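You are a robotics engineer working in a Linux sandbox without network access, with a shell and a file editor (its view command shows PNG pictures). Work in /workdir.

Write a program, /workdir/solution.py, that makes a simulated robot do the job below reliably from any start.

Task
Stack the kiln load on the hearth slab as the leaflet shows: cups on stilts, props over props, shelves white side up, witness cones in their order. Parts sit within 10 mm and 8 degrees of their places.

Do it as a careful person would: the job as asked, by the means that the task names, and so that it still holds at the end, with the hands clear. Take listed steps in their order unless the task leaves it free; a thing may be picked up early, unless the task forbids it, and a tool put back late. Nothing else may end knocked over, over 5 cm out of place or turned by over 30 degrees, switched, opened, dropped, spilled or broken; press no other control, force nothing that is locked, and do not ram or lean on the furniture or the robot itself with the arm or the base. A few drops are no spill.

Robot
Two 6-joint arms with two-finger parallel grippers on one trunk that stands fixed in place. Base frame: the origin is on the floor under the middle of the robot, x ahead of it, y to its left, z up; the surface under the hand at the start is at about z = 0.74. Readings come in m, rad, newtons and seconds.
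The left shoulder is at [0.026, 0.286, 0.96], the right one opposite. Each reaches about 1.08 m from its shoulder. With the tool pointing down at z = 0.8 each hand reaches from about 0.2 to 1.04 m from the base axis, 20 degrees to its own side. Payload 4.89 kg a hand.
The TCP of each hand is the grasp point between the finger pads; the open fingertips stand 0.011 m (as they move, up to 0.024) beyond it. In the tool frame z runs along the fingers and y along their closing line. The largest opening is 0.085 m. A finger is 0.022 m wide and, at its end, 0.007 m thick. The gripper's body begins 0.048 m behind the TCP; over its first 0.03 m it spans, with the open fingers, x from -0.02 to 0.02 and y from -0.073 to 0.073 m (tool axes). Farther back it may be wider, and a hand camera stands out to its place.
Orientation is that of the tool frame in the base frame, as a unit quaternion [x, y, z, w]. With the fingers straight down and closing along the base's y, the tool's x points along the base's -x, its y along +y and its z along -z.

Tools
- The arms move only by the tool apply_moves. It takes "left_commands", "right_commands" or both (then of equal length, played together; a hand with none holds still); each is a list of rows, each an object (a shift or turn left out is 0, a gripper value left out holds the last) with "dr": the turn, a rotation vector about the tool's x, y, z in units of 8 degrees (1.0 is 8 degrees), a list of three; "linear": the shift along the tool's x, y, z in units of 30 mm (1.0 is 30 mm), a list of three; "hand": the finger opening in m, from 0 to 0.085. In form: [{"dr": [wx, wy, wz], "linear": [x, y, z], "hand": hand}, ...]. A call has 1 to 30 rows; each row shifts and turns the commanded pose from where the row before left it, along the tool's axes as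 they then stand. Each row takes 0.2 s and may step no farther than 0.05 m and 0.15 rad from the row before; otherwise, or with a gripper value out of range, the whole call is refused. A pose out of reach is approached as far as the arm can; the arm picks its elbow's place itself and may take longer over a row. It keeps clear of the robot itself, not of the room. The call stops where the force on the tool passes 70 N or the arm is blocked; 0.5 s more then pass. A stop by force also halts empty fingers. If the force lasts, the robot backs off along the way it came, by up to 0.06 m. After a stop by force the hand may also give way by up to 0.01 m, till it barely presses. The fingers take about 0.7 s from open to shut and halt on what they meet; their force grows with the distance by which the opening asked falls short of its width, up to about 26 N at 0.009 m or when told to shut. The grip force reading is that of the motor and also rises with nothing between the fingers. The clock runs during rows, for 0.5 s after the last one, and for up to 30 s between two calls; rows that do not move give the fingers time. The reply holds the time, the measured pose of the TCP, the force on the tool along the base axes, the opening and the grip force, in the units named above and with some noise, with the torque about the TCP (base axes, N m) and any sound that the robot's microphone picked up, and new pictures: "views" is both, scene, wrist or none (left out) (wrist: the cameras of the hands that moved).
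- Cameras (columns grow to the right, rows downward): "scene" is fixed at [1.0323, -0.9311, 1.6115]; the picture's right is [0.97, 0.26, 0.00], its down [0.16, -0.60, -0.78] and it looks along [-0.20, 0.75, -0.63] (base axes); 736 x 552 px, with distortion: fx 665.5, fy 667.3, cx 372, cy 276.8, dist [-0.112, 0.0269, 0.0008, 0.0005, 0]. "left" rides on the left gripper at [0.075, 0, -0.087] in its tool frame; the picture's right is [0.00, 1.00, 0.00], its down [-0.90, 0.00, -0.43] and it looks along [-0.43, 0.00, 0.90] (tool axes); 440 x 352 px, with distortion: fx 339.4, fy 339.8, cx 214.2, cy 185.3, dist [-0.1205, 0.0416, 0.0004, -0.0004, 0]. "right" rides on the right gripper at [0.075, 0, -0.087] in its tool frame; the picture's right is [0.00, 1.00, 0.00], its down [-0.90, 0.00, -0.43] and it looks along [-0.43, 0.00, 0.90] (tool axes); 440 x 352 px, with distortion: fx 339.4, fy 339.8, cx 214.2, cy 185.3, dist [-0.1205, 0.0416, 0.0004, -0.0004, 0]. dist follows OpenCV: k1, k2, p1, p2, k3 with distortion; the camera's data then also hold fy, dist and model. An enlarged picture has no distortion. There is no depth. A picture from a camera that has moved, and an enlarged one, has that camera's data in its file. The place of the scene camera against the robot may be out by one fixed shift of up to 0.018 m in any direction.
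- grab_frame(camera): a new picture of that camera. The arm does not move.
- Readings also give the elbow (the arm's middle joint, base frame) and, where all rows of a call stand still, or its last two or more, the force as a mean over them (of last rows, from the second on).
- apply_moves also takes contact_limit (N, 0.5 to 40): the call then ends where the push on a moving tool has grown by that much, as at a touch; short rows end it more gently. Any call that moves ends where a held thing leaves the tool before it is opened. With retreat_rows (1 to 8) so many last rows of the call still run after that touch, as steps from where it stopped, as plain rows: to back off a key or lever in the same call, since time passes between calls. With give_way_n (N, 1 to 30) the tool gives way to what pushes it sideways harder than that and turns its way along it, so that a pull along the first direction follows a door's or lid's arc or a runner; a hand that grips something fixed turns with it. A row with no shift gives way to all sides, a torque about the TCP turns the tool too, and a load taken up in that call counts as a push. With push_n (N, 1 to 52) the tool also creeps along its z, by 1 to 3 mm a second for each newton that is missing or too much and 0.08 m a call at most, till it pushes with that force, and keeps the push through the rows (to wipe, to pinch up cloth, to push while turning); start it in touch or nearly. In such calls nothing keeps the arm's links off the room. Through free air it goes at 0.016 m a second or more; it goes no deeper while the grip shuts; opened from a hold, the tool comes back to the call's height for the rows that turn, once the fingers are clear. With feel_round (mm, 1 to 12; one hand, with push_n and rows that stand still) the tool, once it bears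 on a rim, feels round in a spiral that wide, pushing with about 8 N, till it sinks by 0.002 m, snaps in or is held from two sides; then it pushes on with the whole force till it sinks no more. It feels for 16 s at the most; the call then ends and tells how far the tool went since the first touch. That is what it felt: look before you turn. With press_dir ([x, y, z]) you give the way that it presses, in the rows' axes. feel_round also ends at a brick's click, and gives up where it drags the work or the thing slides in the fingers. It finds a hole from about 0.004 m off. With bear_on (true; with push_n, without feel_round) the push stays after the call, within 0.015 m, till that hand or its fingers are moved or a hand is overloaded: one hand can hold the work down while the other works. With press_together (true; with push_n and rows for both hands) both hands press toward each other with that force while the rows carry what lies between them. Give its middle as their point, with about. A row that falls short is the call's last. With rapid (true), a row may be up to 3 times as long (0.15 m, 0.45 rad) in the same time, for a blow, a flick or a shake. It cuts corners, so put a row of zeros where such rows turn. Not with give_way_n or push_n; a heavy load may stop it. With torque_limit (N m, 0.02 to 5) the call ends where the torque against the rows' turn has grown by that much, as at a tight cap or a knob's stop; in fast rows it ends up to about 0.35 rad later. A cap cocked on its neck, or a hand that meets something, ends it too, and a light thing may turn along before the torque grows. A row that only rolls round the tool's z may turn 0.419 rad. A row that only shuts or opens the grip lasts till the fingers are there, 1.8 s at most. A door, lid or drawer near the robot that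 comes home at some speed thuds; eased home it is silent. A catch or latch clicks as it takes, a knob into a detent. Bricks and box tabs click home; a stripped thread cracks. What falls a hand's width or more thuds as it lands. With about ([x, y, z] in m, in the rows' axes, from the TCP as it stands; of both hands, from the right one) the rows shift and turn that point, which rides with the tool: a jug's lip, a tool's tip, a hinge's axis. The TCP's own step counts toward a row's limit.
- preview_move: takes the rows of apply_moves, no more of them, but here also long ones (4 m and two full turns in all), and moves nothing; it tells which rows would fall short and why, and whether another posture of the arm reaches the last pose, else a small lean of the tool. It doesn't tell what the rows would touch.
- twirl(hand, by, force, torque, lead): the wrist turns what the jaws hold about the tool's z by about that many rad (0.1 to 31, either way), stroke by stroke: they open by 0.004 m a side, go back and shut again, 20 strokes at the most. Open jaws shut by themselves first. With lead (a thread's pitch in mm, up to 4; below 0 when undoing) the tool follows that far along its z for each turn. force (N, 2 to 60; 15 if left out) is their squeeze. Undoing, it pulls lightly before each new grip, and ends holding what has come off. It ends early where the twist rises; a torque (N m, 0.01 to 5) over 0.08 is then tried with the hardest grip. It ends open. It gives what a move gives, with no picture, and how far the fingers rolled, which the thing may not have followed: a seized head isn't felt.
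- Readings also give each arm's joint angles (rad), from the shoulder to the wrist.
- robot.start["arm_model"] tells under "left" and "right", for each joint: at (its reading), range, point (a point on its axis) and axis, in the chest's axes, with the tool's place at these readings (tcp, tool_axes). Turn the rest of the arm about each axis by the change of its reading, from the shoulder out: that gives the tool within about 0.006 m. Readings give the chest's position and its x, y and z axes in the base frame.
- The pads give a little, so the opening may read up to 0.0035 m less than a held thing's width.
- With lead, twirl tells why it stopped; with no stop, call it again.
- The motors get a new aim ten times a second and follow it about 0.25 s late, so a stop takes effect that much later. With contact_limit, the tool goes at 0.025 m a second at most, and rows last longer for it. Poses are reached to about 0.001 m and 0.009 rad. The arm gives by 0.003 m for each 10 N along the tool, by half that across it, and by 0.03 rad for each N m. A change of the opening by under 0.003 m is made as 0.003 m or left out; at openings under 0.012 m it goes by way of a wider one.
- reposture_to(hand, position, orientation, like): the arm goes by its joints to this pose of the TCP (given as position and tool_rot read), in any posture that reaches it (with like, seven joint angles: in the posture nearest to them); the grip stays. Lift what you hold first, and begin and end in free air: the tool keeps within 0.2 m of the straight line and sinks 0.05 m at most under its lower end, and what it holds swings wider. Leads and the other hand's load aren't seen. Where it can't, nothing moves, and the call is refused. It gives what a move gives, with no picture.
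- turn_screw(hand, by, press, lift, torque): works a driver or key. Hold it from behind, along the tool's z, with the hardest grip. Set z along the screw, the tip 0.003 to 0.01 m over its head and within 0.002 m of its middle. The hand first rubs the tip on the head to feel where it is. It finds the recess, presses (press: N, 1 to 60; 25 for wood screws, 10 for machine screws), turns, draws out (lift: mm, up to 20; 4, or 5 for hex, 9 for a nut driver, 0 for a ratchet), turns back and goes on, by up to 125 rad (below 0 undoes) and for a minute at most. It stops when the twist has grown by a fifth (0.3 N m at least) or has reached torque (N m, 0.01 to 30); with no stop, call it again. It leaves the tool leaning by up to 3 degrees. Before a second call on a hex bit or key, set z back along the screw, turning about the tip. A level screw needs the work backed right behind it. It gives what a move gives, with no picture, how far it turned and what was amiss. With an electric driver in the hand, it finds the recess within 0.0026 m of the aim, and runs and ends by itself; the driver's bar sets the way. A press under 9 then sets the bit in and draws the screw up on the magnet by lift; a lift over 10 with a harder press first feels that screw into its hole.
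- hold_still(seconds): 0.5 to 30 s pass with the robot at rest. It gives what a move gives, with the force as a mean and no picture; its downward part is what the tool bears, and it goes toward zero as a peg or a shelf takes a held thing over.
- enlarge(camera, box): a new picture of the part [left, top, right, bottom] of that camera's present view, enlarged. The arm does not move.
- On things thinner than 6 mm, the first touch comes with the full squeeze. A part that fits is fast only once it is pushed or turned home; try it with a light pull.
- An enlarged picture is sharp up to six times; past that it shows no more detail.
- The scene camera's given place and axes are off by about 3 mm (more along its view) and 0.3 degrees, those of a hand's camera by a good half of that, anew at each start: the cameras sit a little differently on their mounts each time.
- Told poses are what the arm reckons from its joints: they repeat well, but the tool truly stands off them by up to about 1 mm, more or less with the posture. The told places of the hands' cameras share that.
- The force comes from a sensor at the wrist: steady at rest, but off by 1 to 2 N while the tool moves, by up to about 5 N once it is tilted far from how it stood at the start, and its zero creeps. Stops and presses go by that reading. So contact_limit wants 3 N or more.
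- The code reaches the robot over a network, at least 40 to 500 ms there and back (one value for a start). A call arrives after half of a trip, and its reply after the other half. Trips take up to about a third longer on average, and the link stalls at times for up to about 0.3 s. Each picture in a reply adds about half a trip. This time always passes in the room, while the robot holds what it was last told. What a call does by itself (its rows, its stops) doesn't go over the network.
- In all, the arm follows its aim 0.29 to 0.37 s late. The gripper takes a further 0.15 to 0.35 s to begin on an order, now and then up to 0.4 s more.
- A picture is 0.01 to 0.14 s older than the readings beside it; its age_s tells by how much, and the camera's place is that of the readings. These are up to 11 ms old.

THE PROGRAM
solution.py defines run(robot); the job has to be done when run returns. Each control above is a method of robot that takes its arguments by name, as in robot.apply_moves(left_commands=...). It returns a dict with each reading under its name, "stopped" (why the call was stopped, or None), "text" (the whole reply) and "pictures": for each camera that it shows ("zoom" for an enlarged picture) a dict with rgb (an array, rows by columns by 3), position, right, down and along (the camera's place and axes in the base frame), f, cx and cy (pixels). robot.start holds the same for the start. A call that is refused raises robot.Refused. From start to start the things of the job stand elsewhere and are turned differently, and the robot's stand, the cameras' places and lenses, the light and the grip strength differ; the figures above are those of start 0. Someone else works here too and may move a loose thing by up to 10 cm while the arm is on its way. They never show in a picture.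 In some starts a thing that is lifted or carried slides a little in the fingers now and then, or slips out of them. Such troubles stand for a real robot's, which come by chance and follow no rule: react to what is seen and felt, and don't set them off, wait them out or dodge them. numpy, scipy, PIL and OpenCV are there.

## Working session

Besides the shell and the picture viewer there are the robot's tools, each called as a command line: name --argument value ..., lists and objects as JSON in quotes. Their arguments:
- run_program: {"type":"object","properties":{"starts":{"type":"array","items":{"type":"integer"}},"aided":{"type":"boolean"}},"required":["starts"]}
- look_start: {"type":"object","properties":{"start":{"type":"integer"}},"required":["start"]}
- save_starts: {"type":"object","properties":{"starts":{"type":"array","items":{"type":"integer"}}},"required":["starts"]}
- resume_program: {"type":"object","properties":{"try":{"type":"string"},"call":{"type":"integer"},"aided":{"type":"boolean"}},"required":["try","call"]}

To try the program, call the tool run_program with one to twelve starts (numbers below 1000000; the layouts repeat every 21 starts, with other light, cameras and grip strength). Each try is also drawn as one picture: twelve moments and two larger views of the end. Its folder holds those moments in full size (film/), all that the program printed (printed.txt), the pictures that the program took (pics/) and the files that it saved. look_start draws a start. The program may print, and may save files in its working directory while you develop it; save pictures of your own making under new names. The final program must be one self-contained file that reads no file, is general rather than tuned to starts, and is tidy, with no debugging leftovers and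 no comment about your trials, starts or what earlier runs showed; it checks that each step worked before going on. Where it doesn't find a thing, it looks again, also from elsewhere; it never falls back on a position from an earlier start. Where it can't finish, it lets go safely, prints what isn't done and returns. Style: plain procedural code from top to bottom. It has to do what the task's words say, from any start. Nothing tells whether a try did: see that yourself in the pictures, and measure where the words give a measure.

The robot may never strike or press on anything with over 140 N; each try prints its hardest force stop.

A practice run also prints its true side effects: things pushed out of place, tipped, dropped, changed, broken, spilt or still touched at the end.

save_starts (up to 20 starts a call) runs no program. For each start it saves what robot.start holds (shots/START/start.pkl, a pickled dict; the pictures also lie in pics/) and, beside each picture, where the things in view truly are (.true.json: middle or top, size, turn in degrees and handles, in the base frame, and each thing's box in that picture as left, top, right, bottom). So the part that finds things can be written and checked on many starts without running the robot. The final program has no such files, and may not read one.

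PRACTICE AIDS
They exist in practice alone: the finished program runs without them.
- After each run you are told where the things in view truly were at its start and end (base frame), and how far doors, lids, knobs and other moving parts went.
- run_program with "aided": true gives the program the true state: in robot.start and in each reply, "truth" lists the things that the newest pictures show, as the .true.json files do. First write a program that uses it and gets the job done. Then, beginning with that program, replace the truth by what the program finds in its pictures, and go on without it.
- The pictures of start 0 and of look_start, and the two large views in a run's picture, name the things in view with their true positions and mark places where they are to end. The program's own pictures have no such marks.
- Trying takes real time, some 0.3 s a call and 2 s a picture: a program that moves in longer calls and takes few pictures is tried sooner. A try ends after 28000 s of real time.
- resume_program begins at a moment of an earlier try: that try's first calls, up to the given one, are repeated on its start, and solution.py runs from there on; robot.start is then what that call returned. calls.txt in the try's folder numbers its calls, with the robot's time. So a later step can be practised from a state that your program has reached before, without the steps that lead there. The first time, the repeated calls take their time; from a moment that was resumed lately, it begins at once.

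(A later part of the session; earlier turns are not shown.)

```bash
cd /workdir && cat src/d_find.py src/e_plan.py
```

```text
# ---------------------------------------------------------------- finding the things

RESTING = np.array([0.01, 0.01, 0.0, 0.0, 0.0, 0.3])
ANYHOW = np.array([0.01, 0.01, 0.01, 0.3, 0.3, 0.3])
SHELF_AT_REST = np.array([0.004, 0.004, 0.002, 0.02, 0.02, 0.04])
IN_RACK = np.array([0.005, 0.02, 0.001, 0.002, 0.02, 0.03])
SHELVES = ('first shelf', 'second shelf')


def upright(R):
    return R[2, 2] > 0.99


def turned_over(name, p, R, axis=0, angle=np.pi):
    """A thing's pose, turned about one of its own axes through its middle."""
    half, turned = form_of(name)['height'] / 2, R @ about(axis, angle)
    return p + half * (R - turned)[:, 2], turned


def turned_by_pins(p, R, pictures):
    """A stilt's axes, turned so that its pins lie on the dark spots."""
    turns = R @ about(2, np.radians(np.arange(-60, 60, 2)))
    near = np.concatenate([PINS + offset for offset in ring(0.0008, 0, 4)])
    light = sum(sampled(picture['tones'], project(picture, carried(p, turns, near)))[..., 0].mean(1) * picture['f']
                for picture in pictures)
    return turns[light.argmin()]


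def settled(name, p, R, pictures, bodies, play, every_turn=False, contrast=0.7):
    """The fit of a resting thing near that pose: its place, its axes, how sure it is and how much of it shows."""
    form, colour = form_of(name), KINDS[name][1]
    turns = {'slab': (0, 90, 180, 270), 'holder': (0, 180), 'cone': (0, 20, 40, 60, -40, -20)}.get(kind(name), (0,))
    slack = RESTING * [1, 1, 1, 1, 1, form['folds'] > 0 and kind(name) != 'stilt' or not upright(R)]
    fits = [fit(form, colour, p, R @ about(2, np.radians(turn)), pictures, slack, bodies, play)
            for turn in (turns if every_turn else turns[:1])]
    p, R, quality, visible = max(fits, key=lambda found: found[2])
    if kind(name) == 'stilt':
        R = turned_by_pins(p, R, pictures)
    if colour:
        quality *= np.clip(support(form, colour, p[None], R[None], pictures, bodies)[0] / contrast, 0, 1)
    return p, R, quality, visible


def sightings(name, pictures, bodies, play=0.004, **how):
    """Places where a thing like this one shows, the surest first."""
    found = []
    for p, R in search(form_of(name), KINDS[name][1], pictures, bodies, **how):
        p, R, quality, _ = settled(name, p, R, pictures, bodies, play, every_turn=True)
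        found.append((quality, p, R))
    return sorted(found, key=lambda sighting: -sighting[0])


def white_side_out(p, R, pictures, bodies):
    """A shelf's pose, turned over if need be so that its z leaves the white face."""
    patch = np.array([[x, y, 0] for x in (-0.06, -0.03, 0, 0.03, 0.06) for y in (-0.06, -0.03, 0, 0.03, 0.06)])
    over = turned_over(SHELVES[0], p, R)
    vote = 0.0
    for picture in pictures:
        for sign, (origin, axes) in ((1, (p, R)), (-1, over)):
            points = carried(origin, axes, patch)
            pixels = project(picture, points)
            facing = np.maximum(unit(points - picture['eye']) @ axes[:, 2] - 0.08, 0)
            shown = sampled(picture['free'], pixels) * ~hidden(picture['eye'], points, bodies)
            vote += sign * np.sum(facing * shown * np.sign(sampled(shades(picture, 'white')[1], pixels) - 0.33))
    return (p, R) if vote >= 0 else over


def fit_shelves(places, pictures, play):
    """Fits the shelves that stand in the rack, and puts the rack under them. Gives the worse fit's quality."""
    R, qualities = places['rack'][1], []
    for name in SHELVES:
        *places[name], quality, _ = fit(SHAPES['shelf'], None, *places[name], pictures, IN_RACK,
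                                        thing_bodies([name], places), play, R)
        qualities.append(quality)
    middle = np.mean([body_of(name, *places[name])['centre'] for name in SHELVES], axis=0)
    places['rack'] = (np.r_[middle[:2], TABLE], R)
    return min(qualities)


def find_shelves(pictures):
    places = state['places']
    for p, R in search(SHAPES['rack'], 'tan', pictures, thing_bodies(), most=3):
        if R[:, 0] @ (places['slab'][0] - p) > 0:
            R = R @ about(2, np.pi)
        trial = dict(places, rack=(p, R))
        trial.update({name: (p + R @ (slot - [0.0045, 0, 0]), R @ ON_EDGE) for name, slot in zip(SHELVES, RACK_SLOTS)})
        fit_shelves(trial, pictures, 0.014)
        if fit_shelves(trial, pictures, 0.005) > 0.5:
            places['rack'] = trial['rack']
            for name in SHELVES:
                places[name] = white_side_out(*trial[name], pictures, thing_bodies([name], trial))
            return


def find_fixtures(pictures):
    """Looks in the pictures for the slab, the leaflet and the rack with the shelves, as far as they are not known."""
    places = state['places']
    large = {'slab': {'most': 2, 'play': 0.006},
             'leaflet': {'most': 2, 'play': 0.015, 'lean': LEAFLET_LEAN, 'turns': (-1.4, -0.2)}}
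    for _ in range(3):
        for name in [name for name in large if name not in places]:
            for score, p, R in sightings(name, pictures, thing_bodies(), **large[name])[:1]:
                if score > 0.4:
                    places[name] = settled(name, p, R, pictures, thing_bodies(), 0.005)[:2]
        if 'rack' not in places and 'slab' in places:
            find_shelves(pictures)


def refit_fixtures(pictures):
    places = state['places']
    places['leaflet'] = settled('leaflet', *places['leaflet'], pictures, thing_bodies(['leaflet']), 0.005)[:2]
    fit_shelves(places, pictures, 0.005)


def at_rest(name, p, R):
    """A measured pose, made upright and put on a level of the table or the load where it nearly is so."""
    form = form_of(name)
    if 'prop' in name and R[2, 2] < 0:
        p, R = turned_over(name, p, R)
    if upright(R):
        p, R = p + form['height'] / 2 * (R[:, 2] - UP), about(2, heading(R[:, 0]))
    rises = TABLE + np.array([0.0] + [place[2] for place in LOAD.values()]) - carried(p, R, form['corners'])[:, 2].min()
    rise = rises[np.abs(rises).argmin()]
    return p + (abs(rise) < 0.004 or rises[0] > 0) * rise * UP, R


def fallen_sightings(name, pictures, bodies, most):
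    """Places where a thing like this one shows, lying anyhow."""
    form, colour = form_of(name), KINDS[name][1]
    turns = {'cone': product((0, 2), (0, 0.35, 0.7, 1.05, -0.35, -0.7, np.pi)), 'holder': product((0,), np.arange(4) * np.pi / 2)}
    turns = list(turns.get(kind(name), [(0, 0), (0, np.pi)] + [(axis, sign * np.pi / 2) for axis in (0, 1) for sign in (-1, 1)]))
    found = []
    for guess in search_anyhow(form, colour, pictures, bodies, most):
        fits = [fit(form, colour, *turned_over(name, *guess, *turn), pictures, ANYHOW, bodies, 0.004) for turn in turns]
        p, R = at_rest(name, *max(fits, key=lambda option: option[2])[:2])
        p, R, quality, _ = settled(name, p, R, pictures, bodies, 0.002, upright(R), contrast=0.5)
        found.append((quality, p, R))
    return found


def has_room(name, p, R):
    """Whether a thing could be at that pose without being inside another. Cups, the holder and the rack are hollow."""
    middle = body_of(name, p, R)['centre']
    points = middle + 0.6 * (carried(p, R, form_of(name)['rough']) - middle)
    return all(distance(body, np.r_[points, [middle]]).min() > 0 for body in thing_bodies([name])
               if kind(body['name']) not in ('cup', 'dish', 'holder', 'rack') or kind(body['name']) == kind(name))


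def find_parts(pictures, how=sightings, sure=0.5):
    """Looks in the pictures for each small part whose place is not known."""
    lost = [name for name in unseen() if name in LOAD and name not in SHELVES]
    found = [(*sighting, look) for look, name in {KINDS[name]: name for name in lost}.items()
             for sighting in how(name, pictures, thing_bodies(), most=3 + 2 * list(KINDS.values()).count(look))]
    for score, p, R, look in sorted(found, key=lambda sighting: -sighting[0]):
        name = next((name for name in lost if KINDS[name] == look and name in unseen()), None)
        if name and score > sure and has_room(name, p, R):
            if how is not sightings or all(distance(body, body_of(name, p, R)['centre']) > 0.004 for body in thing_bodies()):
                state['places'][name] = (p, R)
                if state['lost']: print('   found', name, how.__name__, '%.2f' % score, 1000 * body_of(name, p, R)['centre'], 'tilt %.0f' % np.degrees(np.arccos(0.99999 * R[2, 2])))  #D


def find_shelf(name, pictures):
    """Looks for a shelf in the rack, on the load, and under the place where it was last."""
    p, R = state['lost'][name]
    guesses = [(p - drop * UP, R) for drop in np.arange(0, 0.1, 0.02)] + [goal_of(name, state['places'])]
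    guesses += [joined(*state['places']['rack'], slot - [0.0045, 0, 0], ON_EDGE) for slot in RACK_SLOTS]
    fits = []
    for p, R in guesses:
        for play in (0.012, 0.004):
            p, R, quality, visible = fit(form_of(name), None, p, R, pictures, ANYHOW, thing_bodies(['rack']), play)
        fits.append((quality * (visible > 0.3) * has_room(name, p, R), p, R))
    quality, p, R = max(fits, key=lambda option: option[0])
    print('   shelf %.2f' % quality, 1000 * p)  #D
    if quality > 0.5:
        state['places'][name] = white_side_out(p, R, pictures, thing_bodies())


def measured(name, pictures, play=0.004):
    """The fit of a thing near its known place: its place, its axes, how sure it is and how much of it shows."""
    place, bodies = state['places'][name], thing_bodies([name])
    if name in SHELVES:
        return fit(form_of(name), None, *place, pictures, SHELF_AT_REST, bodies, play)
    return settled(name, *place, pictures, bodies, play, contrast=0.25)


def forget(name):
    state['lost'][name] = state['places'].pop(name)


def note_place(name, p, R):
    """Notes where a thing stands, and that what is seated in it has gone along."""
    places = state['places']
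    for part in seated_in(name, places):
        places[part] = joined(p, R, *joined(*inverted(*places[name]), *places[part]))
    places[name] = (p, R)


def check_places(pictures):
    """Forgets each known thing that should show well in the pictures and does not, and notes those that have shifted."""
    for name in [name for name in ['slab', *LOAD] if name in state['places']]:
        p, R, quality, visible = measured(name, pictures)
        if visible > 0.4 and (quality < 0.5 or np.linalg.norm(p - state['places'][name][0]) > 0.003): print('   check', name, '%.2f %.2f' % (quality, visible), 1000 * (p - state['places'][name][0]))  #D
        if visible > 0.7 and quality < 0.2:
            forget(name)
        elif visible > 0.7 and quality > 0.6 and np.linalg.norm(p - state['places'][name][0]) > 0.003:
            note_place(name, p, R)


def map_table(pictures):
    """Finds the table's left end, and puts low boxes round whatever else lies on it."""
    step = 0.003
    grid = np.stack(np.meshgrid(np.arange(0.06, 1.07, step), np.arange(0.13, 0.9, step), [TABLE]), -1)[:, :, 0]
    points, bodies = grid @ BENCH.T, thing_bodies()
    views, bare = np.zeros(grid.shape[:2]), np.zeros(grid.shape[:2])
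    for picture in pictures:
        pixels = project(picture, points)
        shown = (sampled(picture['free'], pixels) > 0) & ~hidden(picture['eye'], points + 0.004 * UP, bodies)
        views += shown
        bare += shown * sampled(colour_map(picture, 'grey'), pixels)
    share = bare.sum(0) / (views.sum(0) + 1e-9)
    k = np.argmax(share > 0.5)
    state['table end'] = grid[0, k, 0] - step * (share[k] - 0.5) / (share[k] - share[k - 1])
    taken = (views > 0) & (bare < 0.25 * views) & (grid[..., 0] > state['table end'] + 0.006)
    for body in bodies:
        taken &= distance(body, points) > 0.008
    taken = cv2.morphologyEx(taken.astype(np.uint8), cv2.MORPH_OPEN, np.ones((3, 3), np.uint8))
    state['clutter'] = []
    for outline in cv2.findContours(taken, cv2.RETR_EXTERNAL, cv2.CHAIN_APPROX_SIMPLE)[0]:
        middle, size, angle = cv2.minAreaRect(outline)
        if size[0] * size[1] * step ** 2 > 0.00015:
            centre = BENCH @ np.r_[grid[0, 0, :2] + step * np.array(middle), TABLE + 0.009]
            half = np.r_[step * (np.array(size) + 1) / 2, 0.009]
            state['clutter'].append(solid(centre, BENCH @ about(2, np.radians(angle)), half, margin=0.02))


def calibrate(hand, pictures):
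    """Finds how a hand's camera sits on its mount, from pictures of the slab that it took from all sides."""
    p, R = state['places']['slab']
    stiffness = 1 / np.array([0.01, 0.01, 0.05] + [0.002] * 3 + [0.003] * 3) ** 2
    for blur in 0.006 * NARROWING:
        H, g = np.diag(stiffness), -stiffness * np.r_[0, 0, 0, state['mount'][hand]]
        p[2] = TABLE
        for picture in pictures:
            points, push, found, weight = edge_errors(SHAPES['slab'], 'cream', p, R, picture,
                                                      thing_bodies(['slab']), blur)[:4]
            tool = picture['tool'][1]
            J = np.c_[push[:, :2], np.cross(points - p, push)[:, 2],
                      -push @ tool, -np.cross(points - picture['eye'], push) @ tool]
            H, g = H + J.T @ (J * weight[:, None]), g + J.T @ (found * weight)
        step = np.linalg.solve(H, g)
        p, R = p + np.r_[step[:2], 0], about(2, step[2]) @ R
        state['mount'][hand] += step[3:]
        for picture in pictures:
            remount(picture)
    return p, R


# ---------------------------------------------------------------- planning

# The leaflet's steps in their order: each part's place on the slab (the slab's frame, from its underside).
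LOAD = {
    'first stilt': (*STILT_SPOTS[0], 0.03), 'second stilt': (*STILT_SPOTS[1], 0.03),
    'blue cup': (*STILT_SPOTS[0], 0.043), 'green cup': (*STILT_SPOTS[1], 0.043),
    'first tall prop': (*PROP_SPOTS[0], 0.03), 'second tall prop': (*PROP_SPOTS[1], 0.03),
    'third tall prop': (*PROP_SPOTS[2], 0.03),
    'first shelf': (0, 0, 0.095), 'holder': (0, -0.0115, 0.104),
    'yellow cone': (-0.027, -0.0115, 0.107), 'pink cone': (0, -0.0115, 0.107), 'purple cone': (0.027, -0.0115, 0.107),
    'first short prop': (*PROP_SPOTS[0], 0.104), 'second short prop': (*PROP_SPOTS[1], 0.104),
    'third short prop': (*PROP_SPOTS[2], 0.104),
    'second shelf': (0, 0, 0.154), 'dish': (0, -0.01, 0.163),
}
# Parts that go by where another part truly stands.
SEATS = {'blue cup': 'first stilt', 'green cup': 'second stilt',
         'yellow cone': 'holder', 'pink cone': 'holder', 'purple cone': 'holder'}
# How each kind is held: its width, the heights of the fingers' lowest corner and of their contact,
# how far the grip is told to shut past the width, and the degrees between the turns that suit it.
GRIPS = {
    'stilt': (0.034, 0.0025, 0.006, 0.009, 10), 'cup': (0.0494, 0.014, 0.031, 0.006, 10),
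    'tall prop': (0.026, 0.028, 0.046, 0.01, 10), 'short prop': (0.026, 0.015, 0.033, 0.01, 10),
    'holder': (0.027, 0.003, 0.007, 0.01, 180), 'cone': (0.0145, 0.005, 0.008, 0.0105, 10),
    'dish': (0.0584, 0.005, 0.019, 0.007, 10), 'shelf': (0.009, 0, 0, 0.009, 90),
}
HIGHER = {'tall prop': [0.017], 'short prop': [0.012], 'cup': [0.012], 'cone': [0.007]}
LEEWAY = {'stilt': 0.004, 'cup': 0.004, 'cone': 0.004, 'holder': 0.0075}
SPARE = 0.014
AWKWARD = 4.0
TUCKED = np.array([0.3, -0.9, 2.0, 1.1, 1.57, 0.3])


def goal_of(name, places):
    seat = SEATS.get(name)
    if seat and in_place(seat, places):
        return joined(*places[seat], np.subtract(LOAD[name], LOAD[seat]), np.eye(3))
    return joined(*places['slab'], LOAD[name], np.eye(3))


def in_place(name, places):
    if name not in places or 'slab' not in places:
        return False
    p, R = joined(*inverted(*goal_of(name, places)), *places[name])
    folds = form_of(name)['folds']
    twist = abs(wrap(heading(R[:, 0]), 2 * np.pi / folds)) if folds else 0.0
    off = np.linalg.norm(p) + (name == 'holder') * 0.015 * twist
    return off < LEEWAY.get(kind(name), 0.006) and R[2, 2] > 0.997 and twist < np.radians(6)


def seated_in(name, places):
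    return [part for part, seat in SEATS.items() if seat == name and part in places and np.linalg.norm(
        joined(*places[seat], np.subtract(LOAD[part], LOAD[seat]), np.eye(3))[0] - places[part][0]) < 0.006]


def to_do():
    return [name for name in LOAD if not in_place(name, state['places'])]


def open_width(name):
    return GRIPS[kind(name)][0] + SPARE


def joined(p, R, q, S):
    """The pose (q, S), given in the frame (p, R), in the base frame."""
    return p + np.einsum('...ij,...j->...i', R, q), R @ S


def inverted(p, R):
    return -R.T @ p, R.T


def grasps(name, square, strayed):
    """Tool poses in a thing's frame and what they cost, by kind of grasp and by turn round the thing.

    A cone turns in the fingers unless it is held square. A thing that has strayed may have to be taken higher up.
    """
    width, low, contact, _, step = GRIPS[kind(name)]
    turns = about(2, np.radians(np.arange(0, 360, step)))
    found = []
    if kind(name) == 'shelf':
        for aside, skew, depth, side in product(np.arange(-4, 5) * 0.012, np.radians(np.arange(-60, 61, 10)),
                                                (0.012, 0.005, -0.002), (-1, 1)):
            R = pointing(np.pi / 2 + skew, np.pi / 2) @ about(2, side * np.pi / 2)
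            found.append(([aside, -0.08, width / 2] + min(depth, 0.04 - 0.02 * np.tan(abs(skew))) * R[:, 2], R,
                          (aside / 0.03) ** 2 + skew ** 2 + 50 * (0.012 - depth)))
    else:
        rises = [0.0] + strayed * HIGHER.get(kind(name), [])
        for rise, tilt in product(rises, np.radians([0, 12, -12, 24, -24, 35, -35, 45, -45, 55, -55, -65, -75, -82])):
            R, height = pointing(0.0, tilt), low + rise + 0.011 * np.sin(abs(tilt))
            past = np.clip((contact - height) * np.tan(abs(tilt)), min(0.008, 0.013 * abs(tilt)), 0.014)
            for depth, risk in [(past, 0.0), (0.003, 1.0)][:1 + (abs(tilt) > 0.7)]:
                found.append(([np.sign(tilt) * depth, 0, height] - fingertip(width) * R[:, 2], R, 0.8 * tilt ** 2 + risk + 100 * rise))
    p, R, cost = (np.array(column) for column in zip(*found))
    p, R = joined(0, turns, p[:, None], R[:, None])
    cost = cost[:, None] + np.zeros(len(turns))
    if kind(name) == 'cone':
        reach = turns[..., 1] @ ring(CONE_FOOT, 0, 3).T
        p += (reach.max(1) + reach.min(1))[:, None] / 2 * turns[..., 1]
        skew = np.ptp(reach, axis=1) - 1.5 * CONE_FOOT
        cost += np.where(square & (skew > 0.0001), np.inf, 300 * skew)
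    return p, R, cost


def held_balls(name, p, R):
    """Small balls all through a thing that has this pose in the tool frame."""
    body = body_of(name, np.zeros(3), np.eye(3))
    points = np.array(list(product(*(np.linspace(-h, h, int(h / 0.01) + 2) for h in body['half']))))
    if body['round']:
        points[:, :2] /= np.maximum(1, np.hypot(*points[:, :2].T) / body['half'][0])[:, None]
    return np.c_[carried(p, R, points + body['centre']), np.full(len(points), 0.001)]


def strain(q):
    """What it costs to pass through joint angles near those at which the arm moves badly."""
    near = np.stack([0.6 - q[..., 2], 0.55 - np.abs(q[..., 4]), np.abs(q[..., 5]) - 2.6, np.abs(q[..., 4]) - 2.5])
    return 6 * (np.maximum(near, 0) ** 2).max(-1).sum(0)


def surroundings(hand, name, places):
    """The bodies round a thing that a hand is to move, and which of them are small parts not yet in their places."""
    along = seated_in(name, places) if name == 'holder' and name in places else []
    bodies = room() + other_arm(hand, TUCKED) + state['clutter'] + thing_bodies([name] + along, places)
    loose = [part for part in LOAD if part not in SHELVES and not in_place(part, places)]
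    return bodies, np.array([body.get('name') in loose for body in bodies])


def is_socket(name, goal):
    return kind(name) == 'cone' and goal[0][2] > TABLE + 0.05


def stances(hand, name, place, grasp, bodies, loose, clearance, in_socket=False):
    """For grasps of a thing at a place: the tool's poses, whether its wrist is flipped, what it costs to come along
    the fingers and to leave upward, and which of the bodies are in the way. Only loose things may be."""
    flipped = kind(name) == 'shelf' and place[1][2, 2] > 0.7
    p, R = joined(*place, *grasp)
    shifts = [0.004 * UP, 0.004 * UP - 0.03 * R[..., 2], -0.07 * R[..., 2], 0.025 * UP, 0.05 * UP]
    q, ok = inverse(hand, np.stack([p + in_socket * 0.006 * UP + shift for shift in shifts], -2),
                    R[..., None, :, :], flipped)
    ok = ok.all(-1)
    least = np.zeros(ok.shape + (len(bodies),))
    if ok.any():
        least[ok] = gaps(*arm_balls(hand, q[ok], gripper_balls(open_width(name))), bodies, 0.02).min(-2)
    cost = strain(q) + 2 * ((1 - np.maximum(least, clearance) / 0.02) ** 2).sum(-1)
    cost += in_socket * 6 * (0.15 - R[..., 2, 0]) ** 2
    for at, axes in state['shunned'][hand]:
        cost += 4 * (np.linalg.norm(p - at, axis=-1) < 0.13) * (np.linalg.norm(R - axes, axis=(-1, -2)) < 0.5)
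    if kind(name) == 'shelf':
        cost += (np.sum(np.cross(p + 0.008 * R[..., 2] - place[0], UP) * R[..., 1], -1) / 0.02) ** 2
    blocked = least < clearance
    cost = np.where(ok & ~(blocked & ~loose).any(-1), cost + 3 * blocked.sum(-1), np.inf)
    return p, R, flipped, cost, blocked


def best_plan(name, goal, places, hand_there=None):
    """The cheapest way to take a thing from its place to the goal, by either hand or by one that is already there.

    A plan names the loose things that would have to be moved out of its way.
    """
    at, axes = places[name]
    p, R, cost = grasps(name, is_socket(name, goal), at[2] > TABLE + 0.002 or not upright(axes))
    ends = [(at, axes)] + ([turned_over(name, at, axes)] if 'prop' in name and not upright(axes) else [])
    turns = p.shape[1]
    period = max(1, turns // (form_of(name)['folds'] or turns))
    alike = (np.arange(turns)[:, None] - np.arange(turns)) % period == 0
    best, clearance = {'cost': np.inf, 'blockers': []}, 0.003 if hand_there else 0.005
    for hand, place in product([hand_there] if hand_there else HANDS, ends):
        extra = 0.8 * (hand == 'left')
        if best['cost'] < extra:
            continue
        bodies, loose = surroundings(hand, name, places)
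        loose &= not hand_there
        tool, axes, flipped, taking, hits = stances(hand, name, place, (p, R), bodies, loose, clearance)
        leaving, more_hits = stances(hand, name, goal, (p, R), bodies, loose, clearance, is_socket(name, goal))[3:]
        if hand_there:
            taking += 0.5 * np.linalg.norm(axes - pose(hand)[1], axis=(-1, -2))
        total = np.where(alike, extra + (cost + taking)[:, :, None] + leaving[:, None], np.inf)
        k, i, j = np.unravel_index(total.argmin(), total.shape)
        if total[k, i, j] < best['cost']:
            filled = held_balls(name, *goal)
            in_the_way = hits[k, i] | more_hits[k, j] | loose & (gaps(filled[:, :3], filled[:, 3], bodies) < 0.002)
            best = {'cost': total[k, i, j], 'name': name, 'goal': goal, 'hand': hand, 'grasp': (p[k, i], R[k, i]),
                    'stance': (tool[k, i], axes[k, i], flipped), 'back': -axes[k, i, :, 2], 'width': open_width(name),
                    'blockers': [bodies[n]['name'] for n in np.flatnonzero(in_the_way)]}
    return best


def cramped_plan(name, earlier=None):
    """A plan to draw a round thing out of a cramped corner, found by trial or by improving on an earlier one.

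    The trials vary the fingers' heading and tilt, how high and how far in their tips are, and the heading and tilt
    of the way in. The thing may stand off the middle till the fingers shut.
    """
    (width, lowest), place = GRIPS[kind(name)][:2], state['places'][name]
    low = np.array([0.0, -1.4, lowest + 0.011, 0.002, -0.55, -0.4])
    high = np.array([1.6, 1.4, max(form_of(name)['height'] - 0.013, low[2]), 0.012, 0.55, 0.0])
    best = {'cost': np.inf, 'blockers': []}
    for hand, flipped, aside in [earlier['how']] if earlier else product(HANDS, (False, True), (0.0, 0.009)):
        bodies, loose = surroundings(hand, name, state['places'])
        spread = width + 0.01 + 2 * aside
        x = earlier['trial'][None] if earlier else chance.uniform(low, high, (2500, len(low)))
        for scatter in (0.1, 0.1, 0.07, 0.05, 0.03, 0.02, 0.02, 0.01, 0.005, 0.0)[5 * bool(earlier):]:
            R = pointing(x[:, 0] + np.pi * (x[:, 1] < 0), x[:, 1])
            ahead, left = np.moveaxis(about(2, x[:, 0]), -1, 0)[:2]
            p = place[0] + x[:, 2:3] * UP + x[:, 3:4] * ahead - fingertip(width) * R[..., 2]
            back = -pointing(x[:, 0] + x[:, 4], np.abs(x[:, 1]) + x[:, 5])[..., 2]
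            way = [d * back for d in (0, 0.01, 0.02, 0.04, 0.07, 0.11)] + [d * back + 0.006 * UP for d in (0, 0.055)]
            q, ok = inverse(hand, np.stack(way, 1) + (p + aside * left)[:, None], R[:, None], flipped)
            ok = ok.all(1)
            if not ok.any():
                break
            least = np.zeros((len(x), len(bodies) + 1))
            least[ok] = gaps(*arm_balls(hand, q[ok], gripper_balls(spread)), bodies + [body_of(name, *place)], 0.02).min(1)
            nearness = np.where(least > 0, np.exp(-np.abs(least) / 0.005), 1 - least / 0.005)
            firm = np.where(loose, np.minimum(nearness[:, :-1], 0.3), nearness[:, :-1])
            cost = np.where(ok, strain(q) + 4 * firm[:, 1:].sum(1) + nearness[:, 0] + nearness[:, -1] ** 2
                            + 60 * (0.012 - x[:, 3] + aside) + 0.7 * flipped, np.inf)
            order = np.argsort(cost)[:10]
            k = order[0]
            if cost[k] < best['cost'] and least[k, :-1][~loose].min() > -0.001:
                best = {'cost': cost[k], 'name': name, 'goal': None, 'hand': hand, 'back': back[k], 'width': spread,
                        'grasp': joined(*inverted(*place), p[k], R[k]),
                        'stance': (p[k] + aside * left[k], R[k], flipped), 'how': (hand, flipped, aside), 'trial': x[k],
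                        'blockers': [bodies[n]['name'] for n in np.flatnonzero(loose & (least[k, :-1] < 0.006))]}
                best['gaps'] = {str((bodies + [{'name': 'self'}])[n].get('name', n)): round(float(1000 * least[k, n]), 1) for n in np.flatnonzero(least[k] < 0.015)}  #D
            x = np.repeat(x[order], 16, 0)
            x = np.clip(x + chance.normal(0, scatter, x.shape) * (high - low) * (np.arange(len(x)) > 0)[:, None], low, high)
    return best


def free_spots(away_from):
    """Spots on the table with room round them, clear of the shelves' way to the slab and of that point."""
    spots = np.array(list(product(np.arange(0.26, 0.9, 0.02), np.arange(0.18, 0.56, 0.02), [TABLE]))) @ BENCH.T
    room_round = np.min([distance(body, spots + 0.008 * UP) for body in state['clutter'] + thing_bodies()], 0)
    far = np.linalg.norm((spots - away_from)[:, :2], axis=1)
    cost = (far - 40 * np.minimum(room_round, 0.09)
            + 10 * np.maximum(0.42 - np.linalg.norm(spots - state['places']['slab'][0], axis=1), 0))
    cost[(far < 0.06) | (room_round < 0.05)] = np.inf
    while np.isfinite(cost.min()):
        spot = spots[cost.argmin()]
        cost[np.linalg.norm(spots - spot, axis=1) < 0.07] = np.inf
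        yield spot


def plan_aside(name):
    """A plan that takes a thing to a place on the table from which it can go on well, with the cost of both."""
    places, best = state['places'], {'cost': np.inf, 'blockers': []}
    turns = np.radians({0: [0], 3: [0, 40, 80]}.get(form_of(name)['folds'], [0, 90, 180, 270]))
    for rank, spot in enumerate(islice(free_spots(places[name][0]), 10)):
        for place in ((spot, about(2, turn)) for turn in turns):
            plan = best_plan(name, place, places)
            if plan['cost'] < best['cost']:
                later = places_at_turn(name) | {name: place}
                plan['cost'] += best_plan(name, goal_of(name, later), later)['cost'] + 0.3 * rank
                best = min(best, plan, key=lambda option: option['cost'])
        if best['cost'] < AWKWARD + rank or rank == 2 and best['cost'] == np.inf:
            break
    if best['cost'] > AWKWARD + 1 and form_of(name)['folds'] == 0 and upright(places[name][1]):
        return min(best, cramped_plan(name), key=lambda option: option['cost'])
    return best


def places_at_turn(name):
    """Where things will be when it is this part's turn."""
    later = dict(state['places'])
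    for earlier in list(LOAD)[:list(LOAD).index(name)]:
        if not in_place(earlier, later):
            later[earlier] = goal_of(earlier, later)
    return later


def next_plan(name):
    """The next move toward this step: the part to its place, or first that part or another to a handier one.

    Before a shelf goes on, parts that would be awkward to take beside it are moved too.
    """
    plan = None
    for part in to_do()[::-1] if name == SHELVES[0] else [name]:
        if part == name or part not in SHELVES:
            later = places_at_turn(part)
            plan = best_plan(part, goal_of(part, later), later)
            aside = plan_aside(part) if part not in SHELVES and plan['cost'] > AWKWARD else plan
            if aside['cost'] + 2 < plan['cost']:
                plan = aside
                break
    for _ in range(3):
        if plan['blockers']:
            plan = plan_aside(plan['blockers'][0])
    if plan['blockers'] or not np.isfinite(plan['cost']):
        raise RuntimeError('no hand can get at the ' + name)
    return plan
```

```bash
cd /workdir && cat src/f_look.py src/z_dev.py
```

```text
# ---------------------------------------------------------------- getting about

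# The arm's joints on either side of the wrist's stretched-out posture, with the fingers level and inward.
CROSSING = {'right': np.array([0.0, 0.45, 1.5, 1.95 - np.pi / 2, 0.3, np.pi / 2]),
            'left': np.array([0.35, 0.45, 1.5, 1.95 - np.pi / 2, 0.3, np.pi / 2])}


def checked(reply):
    if reply['stopped']:
        raise RuntimeError('a move was stopped: %s' % reply['stopped'])
    return reply


def arrived(reply, hand, p, R):
    """Makes sure that a move ended at its aim. An aim that the arm fell short of is shunned from then on."""
    checked(reply)
    if np.linalg.norm(pose(hand)[0] - p) > 0.006 or np.abs(pose(hand)[1] - R).max() > 0.06:
        state['shunned'][hand].append((p, R))
        raise RuntimeError('the %s arm fell short' % hand)


def hand_balls(hand, width=0.0):
    """Balls that cover a hand, opened at least this wide, and what it holds."""
    balls = gripper_balls(max(width, opening(hand)))
    return np.concatenate([balls, held_balls(*state['held'][hand])]) if hand in state['held'] else balls


def cross(hand):
    """Passes the stretched-out posture of the wrist, which rows cannot."""
    q = CROSSING[hand] * [1, 1, 1, 1, np.sign(joints(hand)[4]), np.sign(joints(hand)[5])]
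    travel(hand, q)
    q[4] = -q[4]
    p, R = forward(hand, q)[:2]
    checked(noted(state['robot'].reposture_to(hand=hand, position=list(p), like=list(np.insert(q, 2, 0)),
                                              orientation=list(Rotation.from_matrix(R).as_quat()))))


def travel(hand, q, width=None, **options):
    """Takes an arm to these joint angles by a free way, and sets its opening to the width."""
    if q[4] * joints(hand)[4] < 0:
        cross(hand)
    way = find_way(hand, joints(hand), q, hand_balls(hand, width or 0.0), obstacles(hand))
    if way is None:
        raise RuntimeError('the %s arm has no free way' % hand)
    reply = follow(hand, way, 0.7 if hand in state['held'] else 1.0, width, **options)
    arrived(reply, hand, *forward(hand, q)[:2])


def shift_to(hand, p, R=None, step=0.01, **options):
    R = pose(hand)[1] if R is None else R
    arrived(straight(hand, p, R, step, **options), hand, p, R)


def backed_off(hand, stance, direction, least, width=0.0):
    """Joint angles at least that far from a stance, and as far as it takes to be well clear of everything."""
    p, R, flipped = stance
    q, ok = inverse(hand, p + np.arange(least, 0.115, 0.01)[:, None] * direction, R, flipped)
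    q = q[:max(1, np.argmin(np.r_[ok, False]))]
    return q[np.argmax(np.minimum(arm_gap(hand, q, hand_balls(hand, width), obstacles(hand)), 0.018))]


def back_off(hand, direction, least, **options):
    q = backed_off(hand, (*pose(hand), joints(hand)[4] < 0), direction, least)
    shift_to(hand, forward(hand, q)[0], **options)


def park(hand):
    if np.abs(joints(hand) - TUCKED).max() > 0.05:
        travel(hand, TUCKED)


# ---------------------------------------------------------------- looking

# What the first pictures look at (bench frame), from how far, how steeply, and toward which heading.
SURVEY = [((0.85, 0.42, 0.74), 0.48, 65, 30), ((0.89, 0.66, 0.83), 0.42, 50, 45), ((0.8, 0.66, 0.83), 0.42, 60, 15),
          ((0.55, 0.78, 0.87), 0.58, 42, 45), ((0.56, 0.66, 0.74), 0.42, 70, 45), ((0.29, 0.69, 0.74), 0.45, 65, 60),
          ((0.3, 0.45, 0.74), 0.48, 70, 45), ((0.55, 0.4, 0.74), 0.48, 70, 45)]
# Where small and large things may stand while their places are not known.
LOW_ZONE = solid(BENCH @ [0.6, 0.53, 0.76], BENCH, [0.48, 0.41, 0.06])
HIGH_ZONES = [solid(BENCH @ [0.62, 0.82, 0.88], BENCH, [0.3, 0.12, 0.16]),
              solid(BENCH @ [0.85, 0.62, 0.82], BENCH, [0.15, 0.2, 0.1])]


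def picture_of(hand):
    """The view of a hand's camera, from the last reply if that has one."""
    if hand not in state['reply'].get('pictures', {}):
        state['reply'] = dict(state['reply'], pictures=state['robot'].grab_frame(camera=hand)['pictures'])
    return prepared(state['reply']['pictures'][hand], hand)


def enlarged(hand, points):
    """A new, enlarged picture of the part of a hand's view that shows these points."""
    lens = state['lens'][hand]
    pixels = project(lens, carried(*lens['tool'], carried(*inverted(*pose(hand)), points))) - BORDER
    half = FRAME / 2 * np.clip(((1.1 * np.ptp(pixels, axis=0) + 24) / FRAME).max(), 0.17, 0.99)
    middle = np.clip((pixels.min(0) + pixels.max(0)) / 2, half, FRAME - half)
    reply = state['robot'].enlarge(camera=hand, box=[int(v) for v in np.r_[middle - half, middle + half]])
    return prepared(reply['pictures']['zoom'], hand)


def viewpoints(hand, target, away, slope, bearing, but=()):
    """Joint angles from which the hand's camera sees the target, about that steeply and toward that heading."""
    yaw, tilt = (a.ravel() for a in np.meshgrid(np.radians(np.arange(0, 360, 15)), np.radians(np.arange(-50, 41, 5))))
    R = pointing(yaw, tilt)
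    sight = R @ about(1, 0.08 - CAMERA_LEAN) @ UP
    q, ok = inverse(hand, target - away * sight - R @ CAMERA_PLACE, R)
    ok &= (q[:, 2] > 0.35) & ~hidden(target, target - away * sight, thing_bodies(but))
    wanted = about(2, np.radians(bearing)) @ about(1, np.radians(90 + slope)) @ UP
    cost = 3 * np.linalg.norm(sight - wanted, axis=1) + 0.5 * np.abs(wrap(yaw - np.radians(bearing)))
    bodies = obstacles(hand)
    for k in np.argsort(cost):
        if ok[k] and arm_gap(hand, q[k], gripper_balls(WIDEST), bodies) > 0.03:
            yield q[k]


def view(hand, target, away, slope, bearing, but=KINDS):
    """Takes the hand's camera to where it sees the target. Gives a list of that one picture, or an empty one."""
    if joints(hand)[4] < 0:
        cross(hand)
    for q in islice(viewpoints(hand, target, away, slope, bearing, but), 6):
        if find_way(hand, joints(hand), q, gripper_balls(WIDEST), obstacles(hand)):
            travel(hand, q, WIDEST, views='wrist')
            return [picture_of(hand)]
    return []


def survey(attempt):
    """Pictures from all over the table, from other places at each attempt."""
    side = (0, 1, -1)[attempt % 3]
    park('left')
    return [picture for target, away, slope, bearing in SURVEY
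            for picture in view('right', BENCH @ np.add(target, [0.05 * side, 0.04 * side, 0]), away, slope, bearing + 25 * side)]


def unseen():
    return [name for name in KINDS if name not in state['places'] and name not in held_names()]


def held_names():
    return [name for name, *_ in state['held'].values()]


def get_to_know():
    """Finds the things on the table and how the cameras sit. Till then the arms keep high above it."""
    state['unknown'], pictures, close = [LOW_ZONE] + HIGH_ZONES, [], []
    for attempt in range(3):
        pictures += survey(attempt)
        find_fixtures(pictures)
        if all(name in state['places'] for name in ('slab', 'leaflet', 'rack')):
            break
    else:
        raise RuntimeError('the slab, the leaflet or the rack was not found')
    state['unknown'] = [LOW_ZONE]
    for hand in HANDS[::-1]:
        park(other(hand))
        middle = state['places']['slab'][0] + 0.03 * UP
        close = [picture for bearing in (20, 110, 200, -70) for picture in view(hand, middle, 0.3, 65, bearing)]
        state['places']['slab'] = calibrate(hand, close)
    for picture in pictures:
        remount(picture)
    refit_fixtures(pictures)
    pictures += close
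    for attempt in (1, 2, 3):
        find_parts(pictures)
        if not unseen() or attempt == 3:
            break
        pictures += survey(attempt)
    map_table(pictures)
    state['unknown'] = []


def unsafe_zones():
    """Where a part may stand or lie while its place is not known."""
    slab = state['places'].get('slab') or state['lost']['slab']
    return [LOW_ZONE, solid(slab[0] + 0.1 * UP, slab[1], [0.11, 0.11, 0.11])] if unseen() else []


def take_stock():
    """Checks the things round the last lost part, or else round the load. Then looks for all that are missing,
    from other sides and at last all over the table."""
    pictures = []
    for attempt in range(4):
        state['unknown'] = unsafe_zones()
        park('left')
        spot = (state['lost'][unseen()[-1]] if unseen() and unseen()[-1] in state['lost'] else state['places']['slab'])[0]
        on_load = 'slab' in state['places'] and np.linalg.norm((spot - state['places']['slab'][0])[:2]) < 0.12
        target = np.r_[spot[:2], TABLE + (0.07 if on_load else 0.01)]
        if attempt < 2:
            new = [picture for bearing in ((45, -25, 115), (170, 80, 10, -80))[attempt]
                   for picture in view('right', target, 0.38 - 0.06 * attempt, 58 + 8 * attempt, bearing)]
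        else:
            new = survey(attempt + 1)
        pictures = pictures[:7] + new
        check_places(new)
        find_fixtures(pictures)
        for name in set(SHELVES) & set(unseen()):
            find_shelf(name, pictures)
        find_parts(pictures)
        find_parts(pictures, fallen_sightings, 0.65 - 0.05 * attempt)
        print('   looked', attempt, unseen())  #D
        if not unseen():
            break
    state['unknown'] = unsafe_zones()


import pickle, time, copy, traceback, zlib, base64
RESUME = None
import sys
DROP, DROP_SHARE, DROPPED, LUCK = (), 0.5, [], np.random.default_rng()
np.set_printoptions(precision=1, suppress=True, linewidth=200)
LOG = []


class Proxy:
    def __init__(self, robot):
        self.robot, self.start, self.Refused = robot, robot.start, robot.Refused
        if not LOG:
            self.log(robot.start, 'start')

    def log(self, reply, name):
        LOG.append({k: (v if k != 'pictures' else sorted(v)) for k, v in reply.items() if k not in ('arm_model',)})
        LOG[-1]['call'] = name
        LOG[-1]['state'] = copy.deepcopy({k: v for k, v in state.items() if k not in ('robot', 'reply')})
        odd = [l for l in reply.get('text', '').split('\n') if 'leant' in l or 'sound' in l.lower() or 'heard' in l.lower()]
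        if odd or reply.get('stopped') and 'as much as was asked' not in reply['stopped']:
            print('   !! call', len(LOG) - 1, reply.get('stopped'), odd)

    def __getattr__(self, name):
        def call(**k):
            hand = next((h for h in state.get('held', {}) if h + '_commands' in k), None)
            drop = False
            if DROP and hand and 'contact_limit' not in k and sys._getframe(2).f_code.co_name == 'follow':
                part, rows = state['held'][hand][0], k[hand + '_commands']
                if any(w in part for w in DROP) and part not in DROPPED and len(rows) > 6:
                    DROPPED.append(part)
                    if LUCK.random() < DROP_SHARE:
                        drop, n = True, LUCK.integers(0, len(rows) - 1)
                        rows = rows[:n + 3]
                        rows[n] = dict(rows[n], hand=min(0.085, opening(hand) + 0.012))
                        k[hand + '_commands'] = rows
            reply = getattr(self.robot, name)(**k)
            if drop:
                reply = dict(reply, stopped='TEST DROP ' + part)
            self.log(reply, name)
            return reply
        return call


_run, _print = run, print


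DBG = []


def print(*a):
    DBG.append(' '.join(['[%d]' % (len(LOG) - 1)] + [str(x) for x in a]))


def run(robot):
    try:
        if robot.start['t'] > 1 and RESUME:
            state.update(pickle.loads(zlib.decompress(base64.b64decode(RESUME))), robot=Proxy(robot))
            noted(robot.start)
            stack()
        else:
            _run(Proxy(robot))
    except Exception:
        print('CRASH', traceback.format_exc())
    finally:
        try:
            Proxy(robot).grab_frame(camera='scene')
        except Exception:
            pass
        pickle.dump(LOG, open('log.pkl', 'wb'))
        print('cpu', round(time.process_time(), 1))
        open('dbg.txt', 'w').write('\n'.join(DBG) + '\n')
        _print('\n'.join([l[:110] for l in DBG if 'Trouble' in l and 'TEST' not in l][:4] + [DBG[-2][-200:]]))
```

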